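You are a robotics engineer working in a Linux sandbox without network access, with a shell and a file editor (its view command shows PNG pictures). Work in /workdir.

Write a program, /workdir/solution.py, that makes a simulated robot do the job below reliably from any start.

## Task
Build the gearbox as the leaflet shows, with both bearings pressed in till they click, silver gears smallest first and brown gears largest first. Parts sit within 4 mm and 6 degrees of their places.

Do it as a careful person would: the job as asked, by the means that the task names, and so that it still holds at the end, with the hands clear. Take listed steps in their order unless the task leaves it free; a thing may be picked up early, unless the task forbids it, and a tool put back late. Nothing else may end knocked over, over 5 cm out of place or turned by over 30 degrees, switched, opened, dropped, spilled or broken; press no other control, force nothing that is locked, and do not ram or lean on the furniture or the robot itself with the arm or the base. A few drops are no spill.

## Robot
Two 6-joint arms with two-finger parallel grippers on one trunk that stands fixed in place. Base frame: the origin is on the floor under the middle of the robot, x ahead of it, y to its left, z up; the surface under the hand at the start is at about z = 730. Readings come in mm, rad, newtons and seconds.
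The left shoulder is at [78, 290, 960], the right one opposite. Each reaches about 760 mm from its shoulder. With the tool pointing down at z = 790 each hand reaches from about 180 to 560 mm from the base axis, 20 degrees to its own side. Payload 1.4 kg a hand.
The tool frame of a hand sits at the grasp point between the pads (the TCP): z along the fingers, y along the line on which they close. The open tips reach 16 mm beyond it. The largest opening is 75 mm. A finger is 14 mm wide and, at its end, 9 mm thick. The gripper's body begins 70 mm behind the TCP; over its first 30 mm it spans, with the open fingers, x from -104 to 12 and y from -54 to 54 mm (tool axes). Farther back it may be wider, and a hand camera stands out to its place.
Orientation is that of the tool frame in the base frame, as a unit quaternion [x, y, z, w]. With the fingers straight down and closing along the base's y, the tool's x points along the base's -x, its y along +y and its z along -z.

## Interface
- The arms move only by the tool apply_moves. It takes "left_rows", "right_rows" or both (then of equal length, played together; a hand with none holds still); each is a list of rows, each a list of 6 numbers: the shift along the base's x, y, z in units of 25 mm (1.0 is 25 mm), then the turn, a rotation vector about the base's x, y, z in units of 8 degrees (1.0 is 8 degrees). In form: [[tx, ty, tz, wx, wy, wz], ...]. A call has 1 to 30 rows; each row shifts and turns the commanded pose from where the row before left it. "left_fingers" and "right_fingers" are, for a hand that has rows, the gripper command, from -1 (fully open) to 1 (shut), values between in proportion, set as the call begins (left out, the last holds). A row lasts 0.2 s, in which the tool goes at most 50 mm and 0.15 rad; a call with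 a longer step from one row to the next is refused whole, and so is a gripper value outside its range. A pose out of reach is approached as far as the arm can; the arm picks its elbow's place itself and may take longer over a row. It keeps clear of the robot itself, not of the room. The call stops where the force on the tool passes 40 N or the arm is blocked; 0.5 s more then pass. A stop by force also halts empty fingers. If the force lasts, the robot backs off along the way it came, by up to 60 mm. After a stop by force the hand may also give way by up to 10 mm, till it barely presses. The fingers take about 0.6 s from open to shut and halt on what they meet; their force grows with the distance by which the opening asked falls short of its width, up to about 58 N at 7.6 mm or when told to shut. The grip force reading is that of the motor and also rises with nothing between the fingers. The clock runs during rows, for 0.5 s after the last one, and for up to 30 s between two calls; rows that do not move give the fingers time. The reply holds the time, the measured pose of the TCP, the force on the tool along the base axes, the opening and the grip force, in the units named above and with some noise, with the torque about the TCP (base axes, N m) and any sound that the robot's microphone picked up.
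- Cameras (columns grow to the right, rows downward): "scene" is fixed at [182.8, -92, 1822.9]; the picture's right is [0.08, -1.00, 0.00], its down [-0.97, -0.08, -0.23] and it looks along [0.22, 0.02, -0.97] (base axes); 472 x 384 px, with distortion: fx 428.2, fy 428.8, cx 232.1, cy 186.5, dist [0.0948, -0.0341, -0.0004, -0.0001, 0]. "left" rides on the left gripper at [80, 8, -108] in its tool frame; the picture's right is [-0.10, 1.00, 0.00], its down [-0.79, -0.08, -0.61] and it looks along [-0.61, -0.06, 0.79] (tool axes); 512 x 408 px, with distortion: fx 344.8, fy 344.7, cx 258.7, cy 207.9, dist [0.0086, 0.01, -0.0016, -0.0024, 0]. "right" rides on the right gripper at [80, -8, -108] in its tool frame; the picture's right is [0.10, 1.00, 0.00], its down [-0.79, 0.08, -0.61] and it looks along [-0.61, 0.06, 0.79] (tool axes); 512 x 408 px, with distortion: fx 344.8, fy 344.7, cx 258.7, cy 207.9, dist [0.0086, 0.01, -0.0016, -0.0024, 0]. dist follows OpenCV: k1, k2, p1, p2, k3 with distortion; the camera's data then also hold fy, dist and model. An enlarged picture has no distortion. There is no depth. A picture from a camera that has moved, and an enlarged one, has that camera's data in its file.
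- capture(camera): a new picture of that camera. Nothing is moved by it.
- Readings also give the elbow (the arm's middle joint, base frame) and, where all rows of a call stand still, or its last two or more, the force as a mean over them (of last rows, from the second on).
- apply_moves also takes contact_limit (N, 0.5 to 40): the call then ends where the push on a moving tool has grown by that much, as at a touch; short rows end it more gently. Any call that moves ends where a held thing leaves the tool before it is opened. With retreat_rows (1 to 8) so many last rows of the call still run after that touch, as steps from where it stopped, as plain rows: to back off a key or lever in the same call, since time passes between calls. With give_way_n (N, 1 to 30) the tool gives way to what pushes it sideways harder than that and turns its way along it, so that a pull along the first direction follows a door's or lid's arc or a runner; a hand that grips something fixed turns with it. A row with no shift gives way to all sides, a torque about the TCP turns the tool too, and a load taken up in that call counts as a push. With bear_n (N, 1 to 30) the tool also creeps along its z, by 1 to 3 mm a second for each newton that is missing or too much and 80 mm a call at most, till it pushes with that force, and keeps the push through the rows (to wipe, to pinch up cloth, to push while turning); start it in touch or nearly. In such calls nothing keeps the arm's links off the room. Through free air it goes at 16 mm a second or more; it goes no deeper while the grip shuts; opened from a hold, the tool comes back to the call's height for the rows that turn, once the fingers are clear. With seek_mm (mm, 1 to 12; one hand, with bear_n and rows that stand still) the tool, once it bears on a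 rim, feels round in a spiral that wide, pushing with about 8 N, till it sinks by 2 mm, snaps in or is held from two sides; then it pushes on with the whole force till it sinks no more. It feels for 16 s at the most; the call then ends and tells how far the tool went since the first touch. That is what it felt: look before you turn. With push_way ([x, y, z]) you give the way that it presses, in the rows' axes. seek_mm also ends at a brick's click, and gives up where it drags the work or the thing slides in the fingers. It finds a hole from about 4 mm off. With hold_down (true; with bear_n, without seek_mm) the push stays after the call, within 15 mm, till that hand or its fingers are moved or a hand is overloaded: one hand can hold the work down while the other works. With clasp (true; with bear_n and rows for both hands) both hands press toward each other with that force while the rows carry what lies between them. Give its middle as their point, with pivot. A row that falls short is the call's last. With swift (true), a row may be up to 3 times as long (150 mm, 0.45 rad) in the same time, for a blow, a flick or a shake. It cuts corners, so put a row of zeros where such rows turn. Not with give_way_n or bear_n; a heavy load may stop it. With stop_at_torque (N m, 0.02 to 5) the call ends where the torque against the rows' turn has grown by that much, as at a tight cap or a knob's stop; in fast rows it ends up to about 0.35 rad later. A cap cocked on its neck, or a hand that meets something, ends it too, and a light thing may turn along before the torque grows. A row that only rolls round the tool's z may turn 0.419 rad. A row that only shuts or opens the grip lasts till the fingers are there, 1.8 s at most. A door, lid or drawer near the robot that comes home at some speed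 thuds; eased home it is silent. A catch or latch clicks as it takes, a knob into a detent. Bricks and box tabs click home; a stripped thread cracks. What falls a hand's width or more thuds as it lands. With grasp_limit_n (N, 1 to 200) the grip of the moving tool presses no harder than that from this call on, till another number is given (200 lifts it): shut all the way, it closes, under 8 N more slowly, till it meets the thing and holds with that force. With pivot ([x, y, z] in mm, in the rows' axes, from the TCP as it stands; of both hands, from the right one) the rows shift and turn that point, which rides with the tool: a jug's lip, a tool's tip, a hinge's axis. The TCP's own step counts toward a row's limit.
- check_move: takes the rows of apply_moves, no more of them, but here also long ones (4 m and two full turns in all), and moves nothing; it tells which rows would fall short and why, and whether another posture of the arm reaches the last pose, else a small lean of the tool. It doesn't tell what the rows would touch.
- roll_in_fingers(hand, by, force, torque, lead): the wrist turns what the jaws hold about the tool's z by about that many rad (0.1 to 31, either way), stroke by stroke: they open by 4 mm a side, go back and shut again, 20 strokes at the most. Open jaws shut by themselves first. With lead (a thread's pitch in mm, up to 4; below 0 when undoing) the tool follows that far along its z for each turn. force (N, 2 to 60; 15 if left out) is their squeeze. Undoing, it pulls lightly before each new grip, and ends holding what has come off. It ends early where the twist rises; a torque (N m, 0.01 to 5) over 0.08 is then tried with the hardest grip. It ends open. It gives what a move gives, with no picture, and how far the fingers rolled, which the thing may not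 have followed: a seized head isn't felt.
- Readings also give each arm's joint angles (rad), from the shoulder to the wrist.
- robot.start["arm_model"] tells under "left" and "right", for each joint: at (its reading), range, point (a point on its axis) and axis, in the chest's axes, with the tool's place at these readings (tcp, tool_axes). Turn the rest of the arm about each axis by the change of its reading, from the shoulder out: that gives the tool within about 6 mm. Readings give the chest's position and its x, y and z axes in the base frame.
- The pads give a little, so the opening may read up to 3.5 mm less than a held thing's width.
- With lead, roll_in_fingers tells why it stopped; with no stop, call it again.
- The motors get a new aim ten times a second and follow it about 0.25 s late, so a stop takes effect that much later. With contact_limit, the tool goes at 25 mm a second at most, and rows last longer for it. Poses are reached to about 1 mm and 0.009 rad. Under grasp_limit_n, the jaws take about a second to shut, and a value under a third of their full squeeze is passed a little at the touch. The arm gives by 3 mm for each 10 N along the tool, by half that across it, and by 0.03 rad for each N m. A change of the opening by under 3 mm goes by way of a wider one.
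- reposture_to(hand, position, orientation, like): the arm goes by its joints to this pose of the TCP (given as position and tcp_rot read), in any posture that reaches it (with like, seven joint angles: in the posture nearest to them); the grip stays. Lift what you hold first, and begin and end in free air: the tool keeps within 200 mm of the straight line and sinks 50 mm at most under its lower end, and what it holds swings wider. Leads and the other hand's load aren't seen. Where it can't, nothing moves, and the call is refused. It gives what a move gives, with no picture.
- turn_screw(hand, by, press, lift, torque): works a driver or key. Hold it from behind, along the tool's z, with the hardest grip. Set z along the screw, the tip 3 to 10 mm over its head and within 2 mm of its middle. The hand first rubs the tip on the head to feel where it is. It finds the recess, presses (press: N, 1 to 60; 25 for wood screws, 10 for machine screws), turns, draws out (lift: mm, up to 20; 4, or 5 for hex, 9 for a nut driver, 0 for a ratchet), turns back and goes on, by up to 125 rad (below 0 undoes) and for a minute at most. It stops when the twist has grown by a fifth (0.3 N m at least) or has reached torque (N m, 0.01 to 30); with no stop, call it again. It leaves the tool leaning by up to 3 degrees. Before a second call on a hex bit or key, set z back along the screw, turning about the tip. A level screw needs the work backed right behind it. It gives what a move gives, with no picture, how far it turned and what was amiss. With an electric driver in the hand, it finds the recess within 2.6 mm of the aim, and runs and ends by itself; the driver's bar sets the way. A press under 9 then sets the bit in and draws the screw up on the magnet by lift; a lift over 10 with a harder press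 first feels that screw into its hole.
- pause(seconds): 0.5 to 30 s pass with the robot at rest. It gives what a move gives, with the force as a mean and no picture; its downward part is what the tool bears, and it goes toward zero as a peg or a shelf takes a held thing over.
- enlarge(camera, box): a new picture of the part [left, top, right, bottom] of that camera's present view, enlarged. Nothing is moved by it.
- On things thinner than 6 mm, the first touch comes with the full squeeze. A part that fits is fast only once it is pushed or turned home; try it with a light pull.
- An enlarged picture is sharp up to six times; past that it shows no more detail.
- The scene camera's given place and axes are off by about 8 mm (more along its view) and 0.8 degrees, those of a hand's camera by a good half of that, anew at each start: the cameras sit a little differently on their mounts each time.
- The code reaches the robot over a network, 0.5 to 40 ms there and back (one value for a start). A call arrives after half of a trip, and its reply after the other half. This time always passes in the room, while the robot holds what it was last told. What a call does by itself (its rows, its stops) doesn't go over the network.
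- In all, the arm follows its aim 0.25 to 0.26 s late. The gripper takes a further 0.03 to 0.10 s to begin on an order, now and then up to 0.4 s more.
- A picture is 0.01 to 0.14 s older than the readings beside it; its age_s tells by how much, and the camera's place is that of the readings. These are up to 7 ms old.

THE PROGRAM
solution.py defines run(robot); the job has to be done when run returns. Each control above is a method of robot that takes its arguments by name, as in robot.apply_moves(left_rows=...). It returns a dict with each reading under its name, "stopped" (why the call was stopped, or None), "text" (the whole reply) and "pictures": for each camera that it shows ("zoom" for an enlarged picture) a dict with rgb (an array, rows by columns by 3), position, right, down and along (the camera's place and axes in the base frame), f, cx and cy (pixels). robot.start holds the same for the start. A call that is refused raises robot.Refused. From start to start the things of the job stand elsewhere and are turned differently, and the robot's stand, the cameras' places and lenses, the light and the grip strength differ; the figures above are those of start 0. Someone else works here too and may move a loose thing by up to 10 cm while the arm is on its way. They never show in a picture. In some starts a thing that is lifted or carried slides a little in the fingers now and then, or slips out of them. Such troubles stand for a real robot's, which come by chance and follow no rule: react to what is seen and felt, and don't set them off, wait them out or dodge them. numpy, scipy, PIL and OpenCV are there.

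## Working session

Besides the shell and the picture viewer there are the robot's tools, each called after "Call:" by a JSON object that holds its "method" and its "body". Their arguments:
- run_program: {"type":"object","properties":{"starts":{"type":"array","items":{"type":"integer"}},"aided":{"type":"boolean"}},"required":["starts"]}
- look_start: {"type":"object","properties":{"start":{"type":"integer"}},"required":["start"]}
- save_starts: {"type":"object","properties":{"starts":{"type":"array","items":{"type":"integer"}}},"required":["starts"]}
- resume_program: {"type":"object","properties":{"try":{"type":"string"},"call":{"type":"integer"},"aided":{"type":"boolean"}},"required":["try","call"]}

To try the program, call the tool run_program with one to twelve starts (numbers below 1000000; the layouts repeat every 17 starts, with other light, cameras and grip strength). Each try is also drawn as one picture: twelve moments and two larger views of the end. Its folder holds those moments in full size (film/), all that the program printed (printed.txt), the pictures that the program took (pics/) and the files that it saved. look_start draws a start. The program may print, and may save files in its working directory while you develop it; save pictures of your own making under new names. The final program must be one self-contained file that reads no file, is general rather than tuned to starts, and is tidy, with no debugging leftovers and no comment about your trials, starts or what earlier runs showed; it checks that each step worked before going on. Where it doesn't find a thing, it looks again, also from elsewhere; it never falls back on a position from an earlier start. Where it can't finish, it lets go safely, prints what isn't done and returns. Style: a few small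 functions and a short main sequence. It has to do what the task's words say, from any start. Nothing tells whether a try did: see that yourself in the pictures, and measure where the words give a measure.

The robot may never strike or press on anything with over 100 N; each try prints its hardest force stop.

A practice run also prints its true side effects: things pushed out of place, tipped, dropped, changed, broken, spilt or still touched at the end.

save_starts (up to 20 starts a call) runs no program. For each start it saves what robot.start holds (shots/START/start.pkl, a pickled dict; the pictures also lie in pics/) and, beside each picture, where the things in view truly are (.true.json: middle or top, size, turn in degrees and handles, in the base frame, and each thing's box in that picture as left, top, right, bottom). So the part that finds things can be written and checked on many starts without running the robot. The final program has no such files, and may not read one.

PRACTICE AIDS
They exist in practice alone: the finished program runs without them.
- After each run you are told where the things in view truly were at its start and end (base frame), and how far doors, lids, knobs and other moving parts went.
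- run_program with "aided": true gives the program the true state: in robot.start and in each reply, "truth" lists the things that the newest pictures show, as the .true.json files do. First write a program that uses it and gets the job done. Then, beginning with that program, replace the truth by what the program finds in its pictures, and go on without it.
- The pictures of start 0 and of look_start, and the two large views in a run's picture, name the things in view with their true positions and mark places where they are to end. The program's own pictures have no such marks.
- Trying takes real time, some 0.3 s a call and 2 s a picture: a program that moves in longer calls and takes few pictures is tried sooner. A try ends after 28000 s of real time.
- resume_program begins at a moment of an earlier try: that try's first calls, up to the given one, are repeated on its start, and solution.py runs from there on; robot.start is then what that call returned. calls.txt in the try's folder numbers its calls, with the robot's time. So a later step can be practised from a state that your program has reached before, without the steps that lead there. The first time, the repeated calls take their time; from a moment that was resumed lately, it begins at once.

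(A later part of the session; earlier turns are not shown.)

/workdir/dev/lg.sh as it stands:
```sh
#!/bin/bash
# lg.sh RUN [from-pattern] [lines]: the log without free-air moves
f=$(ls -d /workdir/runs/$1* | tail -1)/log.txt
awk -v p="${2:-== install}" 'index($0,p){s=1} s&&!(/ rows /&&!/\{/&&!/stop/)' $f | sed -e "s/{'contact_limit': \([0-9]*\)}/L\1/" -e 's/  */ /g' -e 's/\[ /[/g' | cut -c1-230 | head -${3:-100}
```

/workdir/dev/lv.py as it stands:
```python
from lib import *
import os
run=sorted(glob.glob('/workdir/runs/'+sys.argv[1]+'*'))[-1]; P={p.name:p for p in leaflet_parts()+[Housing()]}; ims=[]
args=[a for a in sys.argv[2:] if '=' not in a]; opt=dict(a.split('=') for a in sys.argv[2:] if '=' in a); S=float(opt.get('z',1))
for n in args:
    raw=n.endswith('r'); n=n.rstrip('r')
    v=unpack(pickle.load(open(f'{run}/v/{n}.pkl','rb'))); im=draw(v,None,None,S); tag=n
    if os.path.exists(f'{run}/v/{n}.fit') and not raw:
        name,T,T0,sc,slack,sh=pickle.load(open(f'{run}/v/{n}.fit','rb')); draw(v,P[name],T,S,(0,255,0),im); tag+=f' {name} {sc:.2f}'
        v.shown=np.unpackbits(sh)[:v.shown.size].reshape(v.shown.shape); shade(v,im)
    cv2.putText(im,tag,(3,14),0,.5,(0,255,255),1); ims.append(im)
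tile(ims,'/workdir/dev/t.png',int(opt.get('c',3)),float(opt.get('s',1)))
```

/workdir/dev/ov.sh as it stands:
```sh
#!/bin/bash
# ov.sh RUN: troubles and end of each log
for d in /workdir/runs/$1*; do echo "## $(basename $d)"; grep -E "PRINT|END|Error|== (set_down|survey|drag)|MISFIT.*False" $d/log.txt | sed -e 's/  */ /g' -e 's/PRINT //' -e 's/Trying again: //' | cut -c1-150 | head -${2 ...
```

Call:
{"method": "run_program", "body": {"starts": [0,13,5,10]}}

```text
start 0: the program ran to its end; ended at 322 s after 239 calls; force stops 0; side effects: none; picture: runs/022_start0/film.png
truly, at the start (base frame, mm): silver gear shaft middle [324.0, 161.0, 777.0], turned -79.0 degrees; small silver gear middle [271.0, -85.0, 736.0], turned -106.0 degrees; medium silver gear middle [510.0, -319.0, 736.0], turned 180.0 degrees; large silver gear middle [555.0, -241.0, 740.0], turned -61.0 degrees; brown gear shaft middle [272.0, 164.0, 769.0], turned -168.0 degrees; large brown gear middle [554.0, 60.0, 740.0], turned -5.0 degrees; medium brown gear middle [606.0, 319.0, 736.0], turned -103.0 degrees; small brown gear middle [338.0, -251.0, 736.0], turned -164.0 degrees; shaft bridge middle [420.0, -231.0, 736.0], turned -89.0 degrees; small red-sealed bearing middle [633.0, 134.0, 734.0], turned -151.0 degrees; large red-sealed bearing middle [538.0, 134.0, 740.0], turned 179.0 degrees; cork clutch disc middle [368.0, -435.0, 744.0], turned -90.0 degrees; shaft block middle [376.0, 202.0, 742.0], turned -91.0 degrees; cork clutch disc middle [368.0, -579.0, 744.0], turned -76.0 degrees; ribbed drain board middle [440.0, -507.0, 736.0], turned -90.0 degrees; cork clutch disc middle [512.0, -435.0, 744.0], turned -62.0 degrees
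truly, at the end (base frame, mm): silver gear shaft middle [324.0, 161.0, 777.0], turned -79.0 degrees; small silver gear middle [271.0, -85.0, 736.0], turned -106.0 degrees; medium silver gear middle [510.0, -319.0, 736.0], turned 180.0 degrees; large silver gear middle [555.0, -241.0, 740.0], turned -61.0 degrees; brown gear shaft middle [272.0, 164.0, 769.0], turned -168.0 degrees; large brown gear middle [554.0, 60.0, 740.0], turned -5.0 degrees; medium brown gear middle [606.0, 319.0, 736.0], turned -103.0 degrees; small brown gear middle [338.0, -251.0, 736.0], turned -164.0 degrees; shaft bridge middle [420.0, -231.0, 736.0], turned -89.0 degrees; small red-sealed bearing middle [375.0, 17.0, 760.0], turned -123.0 degrees; large red-sealed bearing middle [375.0, -27.0, 762.0], turned -165.0 degrees; yellow bump stop middle [340.0, 480.0, 741.0], turned -90.0 degrees; cork clutch disc middle [368.0, -435.0, 744.0], turned -90.0 degrees; cork clutch disc middle [368.0, -579.0, 744.0], turned -76.0 degrees; black spring cap middle [440.0, 460.0, 739.0], turned -90.0 degrees; ribbed drain board middle [440.0, -507.0, 736.0], turned -90.0 degrees
fitted 1

start 13: the program ran to its end; ended at 1102 s after 798 calls; force stops 0; side effects: none; picture: runs/022_start13/film.png
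truly, at the start (base frame, mm): silver gear shaft middle [433.0, 76.0, 769.0], turned 151.0 degrees; small silver gear middle [315.0, 0.0, 736.0], turned -7.0 degrees; medium silver gear middle [718.0, -234.0, 736.0], turned -99.0 degrees; large silver gear middle [604.0, 148.0, 740.0], turned -20.0 degrees; brown gear shaft middle [675.0, 78.0, 769.0], turned -100.0 degrees; large brown gear middle [596.0, -10.0, 740.0], turned -52.0 degrees; medium brown gear middle [647.0, 267.0, 736.0], turned -106.0 degrees; small brown gear middle [520.0, -136.0, 736.0], turned 86.0 degrees; shaft bridge middle [389.0, -289.0, 736.0], turned 125.0 degrees; small red-sealed bearing middle [291.0, 87.0, 734.0], turned -126.0 degrees; large red-sealed bearing middle [350.0, 209.0, 744.0], turned -104.0 degrees; shaft block middle [417.0, 182.0, 742.0], turned -100.0 degrees; long gear tray middle [596.0, -55.0, 735.0], turned -90.0 degrees; black spring cap middle [490.0, 410.0, 739.0], turned -90.0 degrees
truly, at the end (base frame, mm): silver gear shaft middle [425.0, -34.0, 782.0], turned 74.0 degrees; small silver gear middle [425.0, -34.0, 773.0], turned 48.0 degrees; medium silver gear middle [718.0, -234.0, 736.0], turned -99.0 degrees; large silver gear middle [604.0, 148.0, 740.0], turned -20.0 degrees; brown gear shaft middle [425.0, -77.0, 782.0], turned -95.0 degrees; large brown gear middle [425.0, -77.0, 773.0], turned -59.0 degrees; medium brown gear middle [426.0, -77.0, 786.0], turned 161.0 degrees; small brown gear middle [520.0, -136.0, 736.0], turned 86.0 degrees; shaft bridge middle [389.0, -289.0, 736.0], turned 125.0 degrees; small red-sealed bearing middle [425.0, -33.0, 760.0], turned -172.0 degrees; large red-sealed bearing middle [425.0, -76.0, 758.0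], turned -33.0 degrees; cork clutch disc middle [418.0, -485.0, 744.0], turned -90.0 degrees; cork clutch disc middle [418.0, -629.0, 744.0], turned -76.0 degrees; black spring cap middle [490.0, 410.0, 739.0], turned -90.0 degrees; ribbed drain board middle [490.0, -557.0, 736.0], turned -90.0 degrees; shaft block middle [417.0, 182.0, 742.0], turned -100.0 degrees
fitted 7

start 5: the program ran to its end; ended at 995 s after 574 calls; force stops 0; side effects: none; picture: runs/022_start5/film.png
truly, at the start (base frame, mm): silver gear shaft middle [450.0, 55.0, 746.0], turned 74.0 degrees; small silver gear middle [250.0, 279.0, 736.0], turned 58.0 degrees; medium silver gear middle [301.0, -304.0, 736.0], turned 152.0 degrees; large silver gear middle [510.0, -290.0, 740.0], turned 103.0 degrees; brown gear shaft middle [311.0, -167.0, 777.0], turned -44.0 degrees; large brown gear middle [495.0, 92.0, 740.0], turned 114.0 degrees; medium brown gear middle [465.0, 172.0, 740.0], turned 60.0 degrees; small brown gear middle [487.0, -47.0, 740.0], turned 12.0 degrees; shaft bridge middle [231.0, -162.0, 736.0], turned 93.0 degrees; small red-sealed bearing middle [225.0, 203.0, 734.0], turned 145.0 degrees; large red-sealed bearing middle [226.0, 32.0, 736.0], turned -75.0 degrees; yellow bump stop middle [290.0, 430.0, 741.0], turned -90.0 degrees; black spring cap middle [390.0, 410.0, 739.0], turned -90.0 degrees; spring collar middle [290.0, 660.0, 739.0], turned -90.0 degrees; red shock spring middle [460.0, 650.0, 787.0], turned -90.0 degrees; long gear tray middle [498.0, -71.0, 735.0], turned -89.0 degrees
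truly, at the end (base frame, mm): silver gear shaft middle [450.0, 55.0, 746.0], turned 74.0 degrees; small silver gear middle [250.0, 279.0, 736.0], turned 58.0 degrees; medium silver gear middle [301.0, -304.0, 736.0], turned 152.0 degrees; large silver gear middle [510.0, -290.0, 740.0], turned 103.0 degrees; brown gear shaft middle [311.0, -167.0, 777.0], turned -44.0 degrees; large brown gear middle [495.0, 92.0, 740.0], turned 114.0 degrees; medium brown gear middle [465.0, 172.0, 740.0], turned 60.0 degrees; small brown gear middle [487.0, -47.0, 740.0], turned 12.0 degrees; shaft bridge middle [231.0, -162.0, 736.0], turned 93.0 degrees; small red-sealed bearing middle [325.0, -33.0, 760.0], turned 129.0 degrees; large red-sealed bearing middle [376.0, -246.0, 736.0], turned 158.0 degrees; yellow bump stop middle [290.0, 430.0, 741.0], turned -90.0 degrees; cork clutch disc middle [318.0, -485.0, 744.0], turned -90.0 degrees; black spring cap middle [390.0, 410.0, 739.0], turned -90.0 degrees; cork clutch disc middle [318.0, -629.0, 744.0], turned -76.0 degrees; spring collar middle [290.0, 660.0, 739.0], turned -90.0 degrees
solution.py:453: RuntimeWarning: divide by zero encountered in divide
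  u, v = point[:, 0] / point[:, 2], point[:, 1] / point[:, 2]
solution.py:468: RuntimeWarning: invalid value encountered in subtract
  match = (field[..., 0] * (dv * dv - du * du) - field[..., 1] * 2 * du * dv) / (du * du + dv * dv + 1e-9)
solution.py:468: RuntimeWarning: invalid value encountered in multiply
  match = (field[..., 0] * (dv * dv - du * du) - field[..., 1] * 2 * du * dv) / (du * du + dv * dv + 1e-9)
fitted 1

start 10: the program ran to its end; ended at 303 s after 173 calls; force stops 30, the hardest at 52 N; side effects: none; picture: runs/022_start10/film.png
truly, at the start (base frame, mm): silver gear shaft middle [588.0, -52.0, 769.0], turned -160.0 degrees; small silver gear middle [361.0, 247.0, 736.0], turned 50.0 degrees; medium silver gear middle [375.0, -395.0, 736.0], turned -141.0 degrees; large silver gear middle [496.0, -194.0, 740.0], turned -9.0 degrees; brown gear shaft middle [441.0, -100.0, 746.0], turned -134.0 degrees; large brown gear middle [525.0, 26.0, 740.0], turned 151.0 degrees; medium brown gear middle [502.0, -111.0, 740.0], turned 153.0 degrees; small brown gear middle [416.0, -41.0, 740.0], turned 19.0 degrees; shaft bridge middle [263.0, -281.0, 736.0], turned -55.0 degrees; small red-sealed bearing middle [601.0, 202.0, 734.0], turned -93.0 degrees; large red-sealed bearing middle [277.0, 120.0, 744.0], turned 142.0 degrees; yellow bump stop middle [290.0, 380.0, 741.0], turned -90.0 degrees; black spring cap middle [390.0, 360.0, 739.0], turned -90.0 degrees; red shock spring middle [460.0, 600.0, 787.0], turned -90.0 degrees; spring collar middle [290.0, 610.0, 739.0], turned -90.0 degrees; cork clutch disc middle [318.0, -535.0, 744.0], turned -90.0 degrees
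truly, at the end (base frame, mm): silver gear shaft middle [588.0, -52.0, 769.0], turned -160.0 degrees; small silver gear middle [361.0, 247.0, 736.0], turned 50.0 degrees; medium silver gear middle [375.0, -395.0, 736.0], turned -141.0 degrees; large silver gear middle [496.0, -194.0, 740.0], turned -9.0 degrees; brown gear shaft middle [441.0, -100.0, 746.0], turned -134.0 degrees; large brown gear middle [525.0, 26.0, 740.0], turned 151.0 degrees; medium brown gear middle [502.0, -111.0, 740.0], turned 153.0 degrees; small brown gear middle [416.0, -41.0, 740.0], turned 19.0 degrees; shaft bridge middle [263.0, -281.0, 736.0], turned -55.0 degrees; small red-sealed bearing middle [601.0, 202.0, 734.0], turned -93.0 degrees; large red-sealed bearing middle [277.0, 120.0, 744.0], turned 142.0 degrees; yellow bump stop middle [290.0, 380.0, 741.0], turned -90.0 degrees; cork clutch disc middle [318.0, -535.0, 744.0], turned -90.0 degrees; spring collar middle [290.0, 610.0, 739.0], turned -90.0 degrees; black spring cap middle [390.0, 360.0, 739.0], turned -90.0 degrees; red shock spring middle [460.0, 600.0, 787.0], turned -90.0 degrees
fitted 0
```

```bash
cd /workdir && dev/ov.sh 022 24
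```

```text
## 022_start0
 53.8 == survey
 133.8 the small bearing is not where it should be.
 133.8 == survey
 279.0 MISFIT large bearing False [ 0.4 -0.5 3.4] 11.3
 298.3 MISFIT large bearing False [ 0.1 -0.9 2.6] 12.9
 310.3 Stopped, as 35 is not a number from 1 to 30. Not built in: large bearing, silver shaft, brown shaft, large brown gear, small silver gear, mediu
 321.6 END real 254 cpu 57 calls 239 fitted 1 housing [377.8 -17.8 730. ]
## 022_start10
 55.4 == survey
 178.6 the left arm was stopped: stopped in row 4 (left hand): the force on the tool passed its limit at 43 N (the readings are from after the stop); 
 182.2 the left arm was stopped: stopped in row 5 (left hand): the force on the tool passed its limit at 52 N (the readings are from after the stop); 
 185.8 the left arm was stopped: stopped in row 5 (left hand): the force on the tool passed its limit at 47 N (the readings are from after the stop); 
 189.6 the left arm was stopped: stopped in row 6 (left hand): the force on the tool passed its limit at 50 N (the readings are from after the stop); 
 193.5 the left arm was stopped: stopped in row 6 (left hand): the force on the tool passed its limit at 48 N (the readings are from after the stop); 
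 197.5 the left arm was stopped: stopped in row 6 (left hand): the force on the tool passed its limit at 46 N (the readings are from after the stop); 
 201.3 the left arm was stopped: stopped in row 7 (left hand): the force on the tool passed its limit at 45 N (the readings are from after the stop); 
 205.4 the left arm was stopped: stopped in row 7 (left hand): the force on the tool passed its limit at 48 N (the readings are from after the stop); 
 209.6 the left arm was stopped: stopped in row 7 (left hand): the force on the tool passed its limit at 47 N (the readings are from after the stop); 
 213.8 the left arm was stopped: stopped in row 7 (left hand): the force on the tool passed its limit at 47 N (the readings are from after the stop); 
 218.3 the left arm was stopped: stopped in row 7 (left hand): the force on the tool passed its limit at 48 N (the readings are from after the stop); 
 222.5 the left arm was stopped: stopped in row 7 (left hand): the force on the tool passed its limit at 47 N (the readings are from after the stop); 
 226.8 the left arm was stopped: stopped in row 7 (left hand): the force on the tool passed its limit at 48 N (the readings are from after the stop); 
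 231.5 the left arm was stopped: stopped in row 7 (left hand): the force on the tool passed its limit at 48 N (the readings are from after the stop); 
 235.6 the left arm was stopped: stopped in row 7 (left hand): the force on the tool passed its limit at 46 N (the readings are from after the stop); 
 239.7 the left arm was stopped: stopped in row 7 (left hand): the force on the tool passed its limit at 45 N (the readings are from after the stop); 
 243.9 the left arm was stopped: stopped in row 7 (left hand): the force on the tool passed its limit at 48 N (the readings are from after the stop); 
 248.3 the left arm was stopped: stopped in row 8 (left hand): the force on the tool passed its limit at 41 N (the readings are from after the stop); 
 252.5 the left arm was stopped: stopped in row 7 (left hand): the force on the tool passed its limit at 43 N (the readings are from after the stop); 
 256.9 the left arm was stopped: stopped in row 7 (left hand): the force on the tool passed its limit at 43 N (the readings are from after the stop); 
 261.1 the left arm was stopped: stopped in row 7 (left hand): the force on the tool passed its limit at 45 N (the readings are from after the stop); 
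 265.7 the left arm was stopped: stopped in row 7 (left hand): the force on the tool passed its limit at 44 N (the readings are from after the stop); 
 269.9 the left arm was stopped: stopped in row 7 (left hand): the force on the tool passed its limit at 44 N (the readings are from after the stop); 
## 022_start13
 54.9 == survey
 261.7 MISFIT large bearing False [-0.1 -1.1 6.3] 18.5
 345.6 the brown shaft is not where it should be.
 345.6 == survey
 423.8 can't tell how the large brown gear sits in the fingers.
 423.8 == set_down left calls 329
 519.5 the small silver gear is not where it should be.
 524.6 == survey
 676.4 the medium silver gear is not where it should be.
 681.8 == survey
 701.0 the medium silver gear is not where it should be.
 706.1 == survey
 725.9 the medium silver gear is not where it should be.
 730.8 == survey
 752.1 the medium silver gear is not where it should be.
 757.5 == survey
 777.9 the medium silver gear is not where it should be.
 782.8 == survey
 805.8 the medium silver gear is not where it should be.
 813.5 == survey
 833.5 the medium silver gear is not where it should be.
 839.1 == survey
 859.0 the medium silver gear is not where it should be.
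 864.0 == survey
## 022_start5
 56.4 == survey
 217.9 the large bearing is not where it should be.
 217.9 == survey
 260.3 the large bearing is not where it should be.
 260.3 == survey
 309.2 the large bearing is not where it should be.
 309.2 == survey
 369.0 the hand did not get over the large bearing.
 392.1 the large bearing is not where it should be.
 392.1 == survey
 449.2 the hand did not get over the large bearing.
 479.3 the hand did not get over the large bearing.
 505.8 the hand did not get over the large bearing.
 524.4 the large bearing is not where it should be.
 524.4 == survey
 562.0 the large bearing is not where it should be.
 562.0 == survey
 630.1 the fingers did not get down round the large bearing.
 649.4 the large bearing is not where it should be.
 649.4 == survey
 699.4 the large bearing is not where it should be.
 699.4 == survey
 754.1 the hand did not get over the large bearing.
 775.6 the large bearing is not where it should be.
```

```bash
cd /workdir && awk '$1>=135 && $1<=190' runs/022_start10/log.txt | sed -e 's/  */ /g' | cut -c1-260
```

```text
 139.4 r rows 16 [ 31.4 -352.8 56.3 0.1 0.3 -81.3] -> [ 192.7 -435.8 1001.6] F [ 0.8 0.6 -0.4] w 75.0 s0.60 
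 142.7 l rows 14 [ -42.4 -293.6 -58.3 -0.1 0.3 -73.6] -> [162.7 147.7 941.4] F [ 1. -0.2 0.3] w 75.1 s0.00 
 146.1 l rows 6 [135.1 -20.8 0.3 0.4 -0.2 21. ] -> [296.8 126.7 940.3] F [-2.9 1.2 -0.8] w 75.1 s0.00 
 149.2 l rows 5 [131. -8.9 -3.2 -0.1 -4.1 9.9] -> [428.5 115.6 936.2] F [-3.2 0.6 -1.3] w 75.1 s0.00 
 154.7 l rows 17 [-224.7 324.1 63.1 -1.8 4.6 42.7] -> [ 195.1 436.4 1001.3] F [ 1.1 -0.1 1.3] w 75.1 s0.60 
 159.0 r rows 19 [225.7 365.8 -71.2 -2.5 -8.9 49.9] -> [423.2 -72. 931.8] F [-4.3 -2.4 -0.9] w 75.0 s0.04 
 162.0 r rows 4 [-115.6 -2.1 10.7 -2.5 10.5 10.7] -> [309.9 -75.6 939.6] F [ 2.2 1.9 -0.2] w 75.0 s0.00 
 162.0 see#45 brown shaft 0.72 c1.0 [ 428.9 -116.5 747.6] d [-2.2 0.3 3.9] tilt 79.0
 162.0 map small bearing [587 192 730] 0.92; large bearing [266 106 745] 0.99; silver shaft [576 -67 771] 0.68; brown shaft [ 429 -117 748] 0.72; large brown gear [508 15 736] 0.73; small silver gear [344 232 736] 0.93; medium brown gear [ 491 -125 743] 0.79; 
 162.0 plan brown shaft cost 14.8 right slant 80 off 1 pitch 1 head -0 at [ 428.9 -116.5 747.6]
 162.0 plan medium brown gear cost 10.2 right slant 5 off 1 pitch 5 head 11 at [ 491. -125.3 742.6]
 162.0 plan small brown gear cost 9.5 right slant 5 off 1 pitch 15 head 102 at [404.6 -55.6 740.9]
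 162.0 plan large silver gear cost 10.1 right slant 0 off 0 pitch 0 head 12 at [ 484.6 -213.3 740.9]
 162.0 plan bridge cost 11.9 right slant 0 off 0 pitch 3 head -55 at [ 250.4 -299.6 735.1]
 162.0 == pick small bearing calls 111
 162.0 plan small bearing cost 12.3 left slant 25 off 3 pitch 25 head -6 at [587.2 191.6 729.8]
 170.9 r rows 17 [-107.8 -362.4 61.4 0.8 -0.3 -59.5] -> [ 194.9 -435. 1001.3] F [ 1.5 -0.1 -0.1] w 75.0 s0.61 
 177.4 l rows 30 [ 329.9 -185.5 -127.3 8.4 -21.1 -47. ] -> [495.5 308. 876.8] F [-16.9 21. 11.6] w 75.2 s0.00 
 178.6 l rows 8 [ 24. -55.5 -15. -0.5 -2.7 -5.5] -> [495.4 320. 876.8] F [2.6 3.3 4. ] w 75.1 s0.00 STOP the force on the tool passed its stops so far: 1, the hardest at 43 N
 178.6 PRINT Trying again: the left arm was stopped: stopped in row 4 (left hand): the force on the tool passed its limit at 43 N (the readings are from after the stop); the commanded pose is now the measured one.
 178.6 == pick small bearing calls 115
 178.6 plan small bearing cost 11.8 left slant 25 off 3 pitch 25 head -6 at [587.2 191.6 729.8]
 182.2 l rows 6 [ 54.9 -125.4 -17.3 -18.7 -8.8 -18.3] -> [496.2 321.7 874.3] F [3.6 5.1 0.9] w 75.1 s0.00 STOP the force on the tool passed its stops so far: 2, the hardest at 52 N
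 182.2 PRINT Trying again: the left arm was stopped: stopped in row 5 (left hand): the force on the tool passed its limit at 52 N (the readings are from after the stop); the commanded pose is now the measured one.
 182.2 == pick small bearing calls 117
 182.2 plan small bearing cost 11.9 left slant 25 off 3 pitch 25 head -6 at [587.2 191.6 729.8]
 185.8 l rows 6 [ 55.4 -127.9 -16.1 -22.7 -8.9 -20.7] -> [494.2 324.9 875.3] F [3.6 8.5 0.4] w 75.1 s0.00 STOP the force on the tool passed its stops so far: 3, the hardest at 52 N
 185.8 PRINT Trying again: the left arm was stopped: stopped in row 5 (left hand): the force on the tool passed its limit at 47 N (the readings are from after the stop); the commanded pose is now the measured one.
 185.8 == pick small bearing calls 119
 185.8 plan small bearing cost 11.9 left slant 25 off 3 pitch 25 head -6 at [587.2 191.6 729.8]
 189.6 l rows 7 [ 54.9 -129.9 -16.5 -25. -9.3 -21.2] -> [495.1 325.8 874.2] F [3.3 7.8 0.7] w 75.1 s0.02 STOP the force on the tool passed its stops so far: 4, the hardest at 52 N
 189.6 PRINT Trying again: the left arm was stopped: stopped in row 6 (left hand): the force on the tool passed its limit at 50 N (the readings are from after the stop); the commanded pose is now the measured one.
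 189.6 == pick small bearing calls 121
 189.6 plan small bearing cost 12.0 left slant 25 off 3 pitch 25 head -6 at [587.2 191.6 729.8]
```

View /workdir/runs/022_start10/film.png

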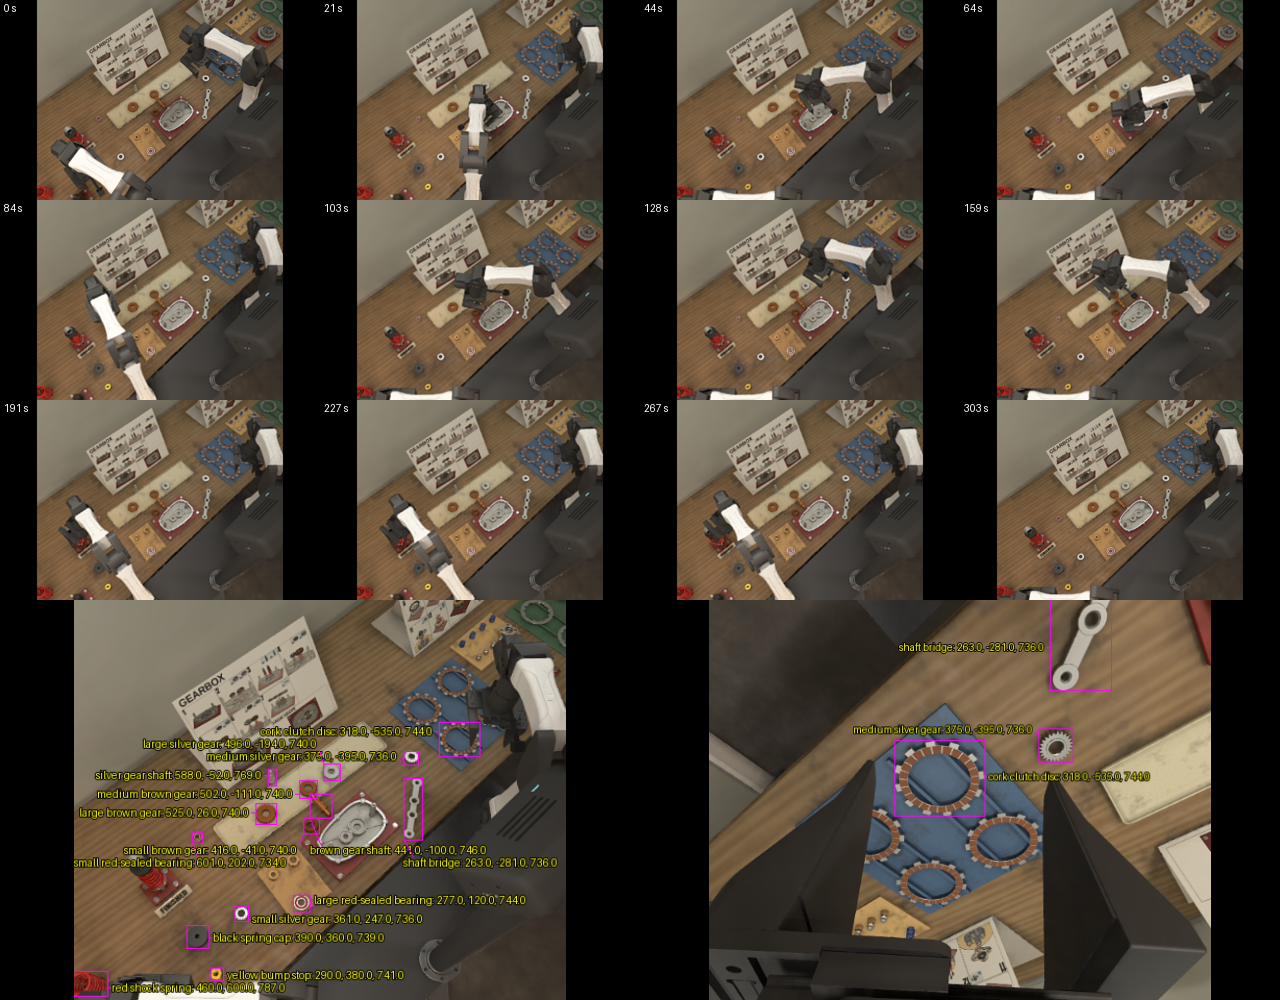

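```bash
cd /workdir && dev/lg.sh 022_start0 "== place left large bearing" 75 | cut -c1-200; echo; dev/lg.sh 022_start13 "== place left large bearing" 60 | grep -A30 "L15" | cut -c1-200
```

```text
 248.8 == place left large bearing calls 181
 255.6 see#75 housing 0.84 c1.0 [376.6 -20.8 751.7] d [-1.2 -2.9 1.7] tilt 0.4
 255.6 err [2.9 1.7 89.3] tilt 0.9
 262.0 l rows 16 [-2.6 -1.7 -68.3 0. 0.9 -0.3] L14 -> [379.3 -40. 800. ] F [-2.7 2.3 0. ] w 38.7 s0.00 
 262.0 see#76 large bearing 0.83 c1.0 [379.4 -39. 784.2] d [0.2 0. 0.4] tilt 0.8
 262.0 hold large bearing [0.7 -0.2 15.8] slant 0.3 side -0.0 w 38.7
 262.0 see#77 housing 0.79 c1.0 [377.5 -17.4 750. ] d [-0.3 0.4 -0. ] tilt 0.2
 262.0 err [1.9 0. 26.3] tilt 0.9
 264.5 l rows 3 [-1.5 0. -10.3 -0.1 0.9 1.4] L14 -> [378. -41.2 790.8] F [-1.1 0.3 0.9] w 38.7 s0.00 
 264.5 see#78 housing 0.83 c1.0 [377.5 -18.1 749.7] d [-0.3 -0.3 -0.3] tilt 0.2
 264.5 err [0.5 0.8 17.7] tilt 0.4
 265.5 l rows 1 [-0.3 -0.5 -1.4 -0.3 0.2 0.7] L14 -> [377.7 -39.6 788.5] F [-2.9 2.6 0.6] w 38.7 s0.00 
 265.5 see#79 housing 0.82 c1.0 [378.2 -18.6 749.8] d [0.4 -0.8 -0.2] tilt 0.1
 265.5 err [-1.1 1.3 14.9] tilt 0.1
 266.7 l rows 1 [0.8 -1. 0. -0.1 -0. 0.3] L14 -> [379.5 -42.3 788.6] F [-2. 1.9 -0.6] w 38.7 s0.00 
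 266.7 see#80 housing 0.82 c1.0 [377.7 -16.9 749.9] d [-0.1 1. -0.1] tilt 0.1
 266.7 err [1.1 -2.2 15. ] tilt 0.4
 267.7 l rows 1 [-0.8 1.6 -0. 0.2 0.2 0.1] L14 -> [378.1 -39.7 787.6] F [1.4 -2. -1.3] w 38.7 s0.00 
 267.7 see#81 housing 0.82 c1.0 [379.4 -18. 750.9] d [1.6 -0.2 0.9] tilt 0.1
 267.7 err [-1.2 1.2 12.7] tilt 0.2
 269.5 l rows 1 [0.9 -0.9 0. -0.1 -0.1 -0.4] L14 -> [378.1 -43.2 789.9] F [-1.8 2.6 0.1] w 38.7 s0.00 
 269.5 see#82 housing 0.83 c1.0 [375.9 -18.7 750.2] d [-1.9 -0.9 0.2] tilt 0.1
 269.5 err [2.1 -2.4 16. ] tilt 0.6
 271.4 l rows 1 [-1.6 1.7 -0. 0.4 0.3 -0.4] L14 -> [374.6 -35.1 785.1] F [2.6 -4.3 -0.8] w 38.7 s0.00 
 271.4 see#83 housing 0.82 c1.0 [378.2 -18.4 750.4] d [0.4 -0.6 0.4] tilt 0.2
 271.4 err [-5.2 5.8 12.4] tilt 1.4
 271.4 steer off 7.76
 273.5 l rows 5 [0. 0. -21. 0. 0. -0.] L15 -> [374.8 -37.6 778.5] F [-3.7 3.8 0.5] w 38.7 s0.00 STOP the force on the tool changed by
 273.5 see#84 housing 0.81 c1.0 [376.7 -17.4 749. ] d [-1.1 0.5 -1. ] tilt 0.4
 273.5 err [-2.8 3.1 7. ] tilt 0.4
 275.7 l rows 3 [0. 0. 0. 0. 0. 0.] {'left_fingers': -0.28} -> [374.9 -37.8 779.7] F [1.5 -2.8 -0.5] w 47.5 s0.00 
 279.0 == make_fast large bearing calls 205
 279.0 == inspect large bearing calls 205
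 279.0 see#85 housing 0.78 c1.0 [378.1 -16.7 750.2] d [0.3 1.1 0.2] tilt 0.1
 279.0 see#86 large bearing 0.86 c1.0 [378.2 -39.9 761.4] d [3.2 -3.5 -3.6] tilt 11.3
 279.0 MISFIT large bearing False [0.4 -0.5 3.4] 11.3
 279.0 == press left large bearing calls 207
 284.7 l rows 3 [0. 0. 0. 0. 0. 0.] {'left_fingers': 0.30666666666666664} -> [377.9 -32.2 859.7] F [2.8 -3.5 -0.7] w 25.6 s0.00 
 284.7 see#87 housing 0.82 c1.0 [379.6 -17.8 751.1] d [1.8 0. 1.1] tilt 0.2
 288.6 l rows 15 [0.9 -6.8 -66.4 -1.1 -0.9 -0.5] L14 -> [379.5 -40.2 798.7] F [-0.7 0.1 0.5] w 25.6 s0.00 
 288.6 see#88 housing 0.81 c1.0 [377.8 -18.9 748.9] d [-0. -1.1 -1.1] tilt 0.3
 289.7 l rows 1 [-1.8 -1.6 -3.5 0.2 -0.1 -0.3] L14 -> [376.5 -41.5 796.7] F [-0.4 0.8 0.2] w 25.6 s0.00 
 289.7 see#89 housing 0.81 c1.0 [375.2 -19.6 748.7] d [-2.6 -1.8 -1.3] tilt 0.5
 290.7 l rows 1 [-1.5 0.2 -0.9 0.5 0.2 -0.1] L14 -> [378. -38.9 795. ] F [-3.5 4.8 1.8] w 25.6 s0.00 
 290.7 see#90 housing 0.80 c1.0 [377.9 -17.6 751. ] d [0.1 0.3 1. ] tilt 0.1
 290.7 steer off 1.11
 292.6 l rows 6 [0. 0. -24. -0. -0. 0.] L12 -> [377.8 -39.3 790.6] F [-2.8 3.4 0. ] w 25.6 s0.00 STOP the force on the tool changed by
 295.1 l rows 10 [0. 0. 0. 0. 0. 0.] {'bear_n': 25, 'push_way': [0, 0, -1]} -> [377.3 -38.4 785.1] F [-2.4 4.4 25.9] w 24.9 s0.00 
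 298.3 == inspect large bearing calls 222
 298.3 see#91 housing 0.79 c1.0 [379.7 -16.3 751.8] d [1.9 1.5 1.8] tilt 0.1
 298.3 see#92 large bearing 0.91 c1.0 [377.9 -40.3 760.6] d [-0.3 -0.4 -0.8] tilt 12.9
 298.3 MISFIT large bearing False [0.1 -0.9 2.6] 12.9
 298.3 == press left large bearing calls 224
 303.6 l rows 3 [0. 0. 0. 0. 0. 0.] {'left_fingers': 0.30666666666666664} -> [379.5 -30.1 857.4] F [3.1 -3.2 -0.6] w 25.7 s0.00 
 303.6 see#93 housing 0.78 c1.0 [379.6 -19. 750.1] d [1.8 -1.2 0.1] tilt 0.2
 307.5 l rows 15 [-0.5 -9.7 -65.1 -0.7 -0.6 -0.4] L14 -> [378.5 -36.2 796.6] F [-1. 1.7 1.1] w 25.7 s0.00 
 307.5 see#94 housing 0.76 c1.0 [374.6 -20.1 748.9] d [-3.1 -2.3 -1.1] tilt 0.1
 308.7 l rows 2 [-3.3 -4.3 -2.7 0.2 -0.1 -0.1] L14 -> [379.7 -37.8 793.9] F [0. -0.4 1. ] w 25.7 s0.00 
 308.7 see#95 housing 0.80 c1.0 [377.7 -16.5 750. ] d [-0.1 1.3 -0. ] tilt 0.2
 308.7 steer off 1.30
 310.3 l rows 6 [0. 0. -24. -0. -0. -0.] L12 -> [378.2 -42. 794.5] F [-2.9 2.4 0.8] w 25.7 s0.00 STOP the force on the tool changed by
 310.3 PRINT Stopped, as 35 is not a number from 1 to 30. Not built in: large bearing, silver shaft, brown shaft, large brown gear, small silver gear, medium brown gear, medium silver gear, small brow
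 321.6 END real 254 cpu 57 calls 239 fitted 1 housing [377.8 -17.8 730. ]

 255.5 l rows 5 [0. 0. -21. 0. -0. -0.] L15 -> [421.3 -76.8 775.7] F [-3.4 5. 10. ] w 38.7 s0.50 
 255.5 see#80 housing 0.85 c1.0 [420.3 -56.2 746.3] d [-0.9 -0.6 -3.7] tilt 0.1
 255.5 err [0.6 -1.8 5.9] tilt 1.2
 257.2 l rows 3 [0. 0. 0. 0. 0. 0.] {'left_fingers': -0.28} -> [423.5 -78.7 777.1] F [-1.9 3.2 6.6] w 47.9 s0.51 
 261.7 == make_fast large bearing calls 195
 261.7 == inspect large bearing calls 195
 261.7 see#81 housing 0.79 c1.0 [423.6 -52.6 750.5] d [2.4 3. 0.5] tilt 0.1
 261.7 see#82 large bearing 0.81 c1.0 [421.1 -78.2 764.3] d [-0.7 0.7 0.4] tilt 18.5
 261.7 MISFIT large bearing False [-0.1 -1.1 6.3] 18.5
 261.7 == press left large bearing calls 197
 270.4 l rows 3 [0. 0. 0. 0. 0. 0.] {'left_fingers': 0.30666666666666664} -> [402.1 -80.8 862.4] F [-1.5 2.1 -0.7] w 25.8 s0.58 
 270.4 see#83 housing 0.64 c1.0 [421.7 -57.3 750.9] d [0.5 -1.7 0.9] tilt 0.4
 275.4 l rows 16 [16.3 3.6 -69. -0.1 -1. -0.4] L14 -> [419.7 -76.2 789.9] F [-3.3 2.7 0.1] w 25.8 s0.37 
 275.4 see#84 housing 0.63 c1.0 [423.6 -53.5 750.5] d [2.4 2.1 0.5] tilt 0.2
 276.5 l rows 1 [1.2 2.1 -0. -0. -0.2 0.1] L14 -> [415.1 -74.8 783.9] F [2.8 -4.1 -0.3] w 25.8 s0.26 
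 276.5 see#85 housing 0.62 c1.0 [420.7 -55.2 750.7] d [-0.5 0.3 0.7] tilt 0.3
 278.1 l rows 2 [2.5 -1.1 4.8 -0.4 -0.3 0.2] L14 -> [421.8 -79.2 792.9] F [1.8 -3.6 -0.6] w 25.8 s0.36 
 278.1 see#86 housing 0.60 c1.0 [420.1 -56.1 750.1] d [-1.1 -0.5 0.1] tilt 0.2
 279.2 l rows 2 [-4.1 4. 0. 0.6 0.7 0.1] L14 -> [418.7 -76. 789.9] F [4.2 -4. -0.7] w 25.8 s0.35 
 279.2 see#87 housing 0.62 c1.0 [422.4 -55.4 749.9] d [1.2 0.2 -0.1] tilt 0.1
 279.2 steer off 1.03
 281.6 l rows 6 [0. 0. -24. 0. -0. -0.] L12 -> [418.1 -76.2 780.5] F [-4.3 3.8 1. ] w 25.8 s0.31 STOP the force on the tool changed by heard: snap
 285.1 == inspect large bearing calls 213
 285.1 see#88 housing 0.63 c1.0 [421.7 -58.2 752.1] d [0.5 -2.6 2.1] tilt 0.4
 285.1 see#89 large bearing 0.83 c1.0 [420.6 -77.1 757.5] d [-0.5 1.2 -6.7] tilt 1.6
 285.1 MISFIT large bearing True [-0.4 0.2 -0.5] 0.0
 285.1 == pick silver shaft calls 215
 285.1 plan silver shaft cost 1.6 left slant 20 off 3 pitch 19 head -16 at [430.9 77.2 766.1]
 293.3 l rows 3 [0. 0. 0. 0. 0. 0.] {'left_fingers': 0.18933333333333335} -> [423. 83.6 856.6] F [2.5 -0.2 -1.1] w 31.0 s0.00 
 293.3 see#90 housing 0.67 c1.0 [421.3 -54.8 750.3] d [0.1 0.8 0.3] tilt 0.2
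 293.3 see#91 silver shaft 0.63 c1.0 [429.3 75.5 768.3] d [-1.6 -1.7 2.3] tilt 0.2
```

```bash
cd /workdir && dev/lg.sh 022_start5 "== pick large bearing" 62 | cut -c1-170; echo;  dev/lg.sh 022_start13 "== pick medium silver" 14 | cut -c1-170;  dev/lg.sh 022_start13 "== pick brown shaft" 6 | cut -c1-170; dev/lg.sh 022_start13 "== pick small silver" 6 | cut -c1-170; grep -B8 "can't tell" runs/022_start13/log.txt | grep -v rows | cut -c1-170
```

```text
 201.1 == pick large bearing calls 151
 201.1 plan large bearing cost 36.3 right slant 40 off 2 pitch 40 head 156 at [235.7 9.6 734.9]
 217.9 r rows 3 [0. 0. 0. 0. 0. 0.] {'right_fingers': -0.43999999999999995} -> [243.5 3.9 859.6] F [2.6 2. -1.1] w 54.4 s0.84 
 217.9 see#65 housing 0.05 c1.0 [316.7 -66.2 780.1] d [-19.4 10.6 30.1] tilt 4.4
 217.9 see#66 large bearing 0.22 c0.0 [252.4 41. 769.1] d [16.7 31.4 34.2] tilt 33.3
 217.9 PRINT Trying again: the large bearing is not where it should be.
 217.9 == survey
 235.8 see#68 large bearing 1.00 c1.0 [236. 10.6 735.6] d [0.2 -0.2 -0. ] tilt 0.2
 235.8 map large bearing [236 11 736] 1.00; silver shaft [458 40 745] 0.69; brown shaft [320 -188 777] 0.80; large brown gear [504 75 738] 0.77; small silver gear [260 26
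 235.8 == pick large bearing calls 166
 235.8 plan large bearing cost 40.5 right slant 40 off 2 pitch 40 head 159 at [236. 10.6 735.6]
 260.3 r rows 3 [0. 0. 0. 0. 0. 0.] {'right_fingers': -0.43999999999999995} -> [242.1 6.5 856.8] F [1.7 1.2 0.8] w 54.4 s0.98 
 260.3 see#69 housing 0.04 c1.0 [316.5 -62.7 776.1] d [-19.6 14. 26.1] tilt 37.0
 260.3 see#70 large bearing 0.23 c0.0 [230.3 21.3 748.6] d [-5.7 10.6 13.1] tilt 32.4
 260.3 PRINT Trying again: the large bearing is not where it should be.
 260.3 == survey
 277.6 see#72 large bearing 0.99 c1.0 [235.9 10.6 737. ] d [0.2 -0.2 -0.2] tilt 0.1
 277.6 map large bearing [236 11 737] 0.99; silver shaft [458 40 745] 0.69; brown shaft [320 -188 777] 0.80; large brown gear [504 75 738] 0.77; small silver gear [260 26
 277.6 == pick large bearing calls 184
 277.6 plan large bearing cost 24.9 right slant -15 off 3 pitch 15 head 37 at [235.9 10.6 737. ]
 298.4 r rows 3 [0. 0. 0. 0. 0. 0.] {'right_fingers': -0.43999999999999995} -> [250. 12.9 862.2] F [-1.1 -3.2 -0.3] w 54.4 s0.47 
 298.4 see#73 housing 0.86 c1.0 [334.4 -74.8 751.1] d [-1.7 1.9 1.1] tilt 0.8
 298.4 see#74 large bearing 0.99 c1.0 [237.5 10.8 734.7] d [1.6 0.2 -2.4] tilt 0.7
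 298.4 plan large bearing cost 32.3 right slant 35 off 2 pitch 35 head 159 at [237.5 10.9 734.7]
 309.2 see#76 large bearing 0.46 c1.0 [237.6 9.8 737.8] d [0.1 -1.1 3.2] tilt 2.8
 309.2 PRINT Trying again: the large bearing is not where it should be.
 309.2 == survey
 327.7 see#78 large bearing 1.00 c1.0 [235.5 10.8 735.1] d [0.1 -0. 0.1] tilt 0.3
 327.7 map large bearing [236 11 735] 1.00; silver shaft [458 40 745] 0.69; brown shaft [320 -188 777] 0.80; large brown gear [504 75 738] 0.77; small silver gear [260 26
 327.7 == pick large bearing calls 202
 327.7 plan large bearing cost 38.5 right slant -15 off 3 pitch 15 head -35 at [235.6 10.8 735.1]
 348.2 r rows 3 [0. 0. 0. 0. 0. 0.] {'right_fingers': -0.43999999999999995} -> [256.2 -8.9 860.5] F [-1.1 -2.1 0.1] w 54.4 s0.00 
 348.2 see#79 housing 0.81 c1.0 [335.2 -74.4 750.1] d [-0.9 2.3 0.1] tilt 0.2
 348.2 see#80 large bearing 0.99 c1.0 [237.3 10.8 735.3] d [1.8 -0.1 0.2] tilt 0.6
 348.2 plan large bearing cost 40.6 right slant -20 off 4 pitch 20 head 16 at [237.4 10.8 735.3]
 356.2 see#82 large bearing 0.99 c1.0 [236.1 11. 736.7] d [-1.3 0.2 1.4] tilt 0.9
 360.9 r rows 21 [-15.1 -9.3 -89.3 -0.3 -0.9 0.5] L14 -> [242.2 11.3 812.4] F [-1.9 -1.8 -0.3] w 54.4 s0.00 STOP the force on the tool changed by
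 360.9 see#83 large bearing 0.98 c1.0 [237.2 11.8 737.3] d [1.1 0.7 0.5] tilt 0.7
 362.6 r rows 10 [-5.2 -0.5 -42. 0.6 -0.3 0.1] L14 -> [242.7 13.8 811.9] F [-1.9 -2. 2.1] w 54.4 s0.00 STOP the force on the tool changed by
 362.6 see#84 large bearing 0.99 c1.0 [235.6 12. 738. ] d [-1.6 0.2 0.8] tilt 0.1
 364.2 r rows 10 [-6.2 -1.2 -41.1 0.5 -0.1 0. ] L14 -> [244. 12.2 813.5] F [2.3 3.5 4.1] w 54.5 s0.00 STOP the force on the tool changed by
 364.2 see#85 large bearing 0.99 c1.0 [237.7 10.1 737.6] d [2.1 -1.9 -0.4] tilt 0.4
 365.9 r rows 10 [-6.5 -1.6 -41.4 0.5 0. 0.1] L14 -> [244.1 12.6 811.6] F [-2. -3.4 2.5] w 54.5 s0.00 STOP the force on the tool changed by
 365.9 see#86 large bearing 0.99 c1.0 [236.6 11. 736.8] d [-1. 0.9 -0.8] tilt 0.2
 367.5 r rows 10 [-6.4 -1.3 -40.4 0.5 0.7 -0.1] L14 -> [244.2 12.5 811.3] F [-3.5 -3.1 0.3] w 54.5 s0.00 STOP the force on the tool changed by
 367.5 see#87 large bearing 0.99 c1.0 [238.7 10.7 737.7] d [2.1 -0.3 1. ] tilt 0.4
 369.0 r rows 10 [-6.5 -1.7 -41. 0.5 0.5 0. ] L14 -> [243.8 13.9 811.1] F [-2.6 -3. 1.4] w 54.5 s0.00 STOP the force on the tool changed by
 369.0 see#88 large bearing 0.99 c1.0 [237.2 11.4 737.6] d [-1.4 0.7 -0.1] tilt 0.2
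 369.0 steer off 40.09
 369.0 PRINT Trying again: the hand did not get over the large bearing.
 373.2 == pick large bearing calls 229
 373.2 plan large bearing cost 38.2 right slant -15 off 3 pitch 15 head -36 at [237.2 11.4 737.6]
 379.6 r rows 3 [0. 0. 0. 0. 0. 0.] {'right_fingers': -0.43999999999999995} -> [251.7 -2.8 860.8] F [1.8 2.2 -0.3] w 54.5 s0.00 
 379.6 see#89 housing 0.81 c1.0 [336.7 -76.5 751.9] d [0.7 0.2 1.9] tilt 0.5
 379.6 see#90 large bearing 0.99 c1.0 [237.8 10.7 734. ] d [0.6 -0.6 -3.6] tilt 0.4
 379.6 plan large bearing cost 47.9 right slant 40 off 2 pitch 40 head 154 at [237.8 10.8 734. ]
 392.1 see#92 large bearing 0.28 c0.1 [191.7 33.6 697. ] d [-46.1 22.8 -37. ] tilt 29.1
 392.1 PRINT Trying again: the large bearing is not where it should be.
 392.1 == survey
 412.1 see#94 large bearing 1.00 c1.0 [234.5 11.8 734.7] d [0.1 -0.1 0. ] tilt 0.4
 412.1 map large bearing [235 12 735] 1.00; silver shaft [458 40 745] 0.69; brown shaft [320 -188 777] 0.80; large brown gear [504 75 738] 0.77; small silver gear [260 26
 412.1 == pick large bearing calls 248

 652.4 == pick medium silver gear calls 484
 652.4 plan medium silver gear cost 25.1 right slant 50 off 5 pitch 50 head 2 at [709.3 -236.6 736. ]
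 667.7 r rows 3 [0. 0. 0. 0. 0. 0.] {'right_fingers': -0.3653333333333335} -> [633. -238.4 856. ] F [-2. 0. -0.1] w 51.5 s0.00 
 667.7 see#195 medium silver gear 0.56 c1.0 [712.7 -240.4 736.9] d [3.4 -3.7 0.8] tilt 0.7
 667.7 plan medium silver gear cost 22.4 right slant 50 off 5 pitch 50 head 1 at [712.7 -240.3 736.9]
 669.9 see#197 medium silver gear 0.58 c1.0 [713.5 -243.8 736.5] d [0.8 -3.5 -0.4] tilt 0.7
 676.4 r rows 24 [56.9 -2.9 -90.9 0.1 0.1 -0.2] L14 -> [700.6 -246.2 769. ] F [-5. 0.7 1.4] w 51.5 s0.04 
 676.4 see#198 medium silver gear 0.42 c0.0 [697.9 -245.2 744.9] d [-15.6 -1.4 8.4] tilt 7.2
 676.4 PRINT Trying again: the medium silver gear is not where it should be.
 681.8 == survey
 684.7 see#200 medium silver gear 0.69 c1.0 [710.8 -241.9 736.1] d [0.7 0.4 -0.5] tilt 0.6
 684.7 map medium silver gear [711 -242 736] 0.69; small brown gear [510 -137 735] 0.77; large silver gear [603 151 738] 0.75; bridge [381 -292 735] 0.94
 684.7 == pick medium silver gear calls 503
 684.7 plan medium silver gear cost 29.0 right slant 50 off 5 pitch 50 head -19 at [710.8 -241.9 736.1]
 336.6 == pick brown shaft calls 259
 336.6 plan brown shaft cost 10.7 left slant 60 off 2 pitch 55 head -27 at [687.4 72.9 758.4]
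 345.6 l rows 3 [0. 0. 0. 0. 0. 0.] {'left_fingers': 0.08799999999999997} -> [649.9 97.4 868.6] F [-2.9 0.6 -0.1] w 34.3 s0.00 
 345.6 see#109 brown shaft 0.32 c0.9 [672.8 78.8 765.8] d [-14.5 5.8 7.4] tilt 0.3
 345.6 PRINT Trying again: the brown shaft is not where it should be.
 345.6 == survey
 493.0 == pick small silver gear calls 376
 493.0 plan small silver gear cost 14.4 right slant 5 off 1 pitch 5 head -17 at [311.9 -0.5 735.8]
 510.2 r rows 3 [0. 0. 0. 0. 0. 0.] {'right_fingers': -0.19466666666666654} -> [312.5 -0.3 857.6] F [-3.3 -3. 0.2] w 44.8 s0.00 
 510.2 see#152 housing 0.78 c1.0 [420.5 -55.6 751.2] d [-0.7 -0.1 1.2] tilt 0.3
 510.2 see#153 small silver gear 0.95 c1.0 [310.8 -0.8 737.1] d [-1.1 -0.3 1.3] tilt 0.4
 510.2 plan small silver gear cost 9.1 right slant 10 off 2 pitch 10 head -18 at [310.9 -0.8 737.1]
 417.6   see#134 large brown gear 0.65 c0.2 [592.2 -12.2 738.9] d [ 0.9 -1.   0.2] tilt 0.1
 423.8 == deliver left large brown gear calls 327
 423.8   see#135 large brown gear 0.59 c0.2 [579.1  -4.7 851.3] d [-0.5  0.8  0. ] tilt 0.5
 423.8   see#135 large brown gear 0.59 c0.2 [579.1  -4.7 851.3] d [-0.5  0.8  0. ] tilt 0.5
 423.8 PRINT Trying again: can't tell how the large brown gear sits in the fingers.
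```

```bash
cd /workdir && grep -A8 "== pick small silver" runs/022_start13/log.txt | grep see | cut -c1-150 | head -4;  grep -B3 "small silver gear is not" runs/022_start13/log.txt | cut -c1-150; python3 dev/lv.py 022_start13 198 197 109 135 155 156 z=1 c=3; cp dev/t.png dev/t1.png; python3 dev/lv.py 022_start5 66 76 83 z=1 c=3; python3 -c "
import cv2,numpy as np
cv2.imwrite('dev/t.png',np.vstack([cv2.imread('dev/t1.png'),cv2.imread('dev/t.png')]))"
```

```text
 510.2   see#152 housing 0.78 c1.0 [420.5 -55.6 751.2] d [-0.7 -0.1  1.2] tilt 0.3
 510.2   see#153 small silver gear 0.95 c1.0 [310.8  -0.8 737.1] d [-1.1 -0.3  1.3] tilt 0.4
 549.2   see#159 housing 0.70 c1.0 [420.5 -53.2 751. ] d [-0.6  2.3  1. ] tilt 0.2
 549.2   see#160 small silver gear 0.95 c1.0 [320.3  73.4 737.3] d [ 1.6 -3.   0.9] tilt 0.4
 513.2   see#155 small silver gear 0.95 c1.0 [309.5   0.9 739. ] d [-1.3  1.7  2. ] tilt 0.2
 519.5   r rows 19 [ 11.1  -2.6 -83.9   0.1  -0.2  -0.4] {'contact_limit': 14} -> [308.7   2.5 774.4] F [-0.6  0.4  0.9] w 44.8 s0.00 
 519.5   see#156 small silver gear 0.15 c0.0 [313.2  -0.5 752.2] d [ 3.7 -1.4 13.2] tilt 21.2
 519.5 PRINT Trying again: the small silver gear is not where it should be.
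```

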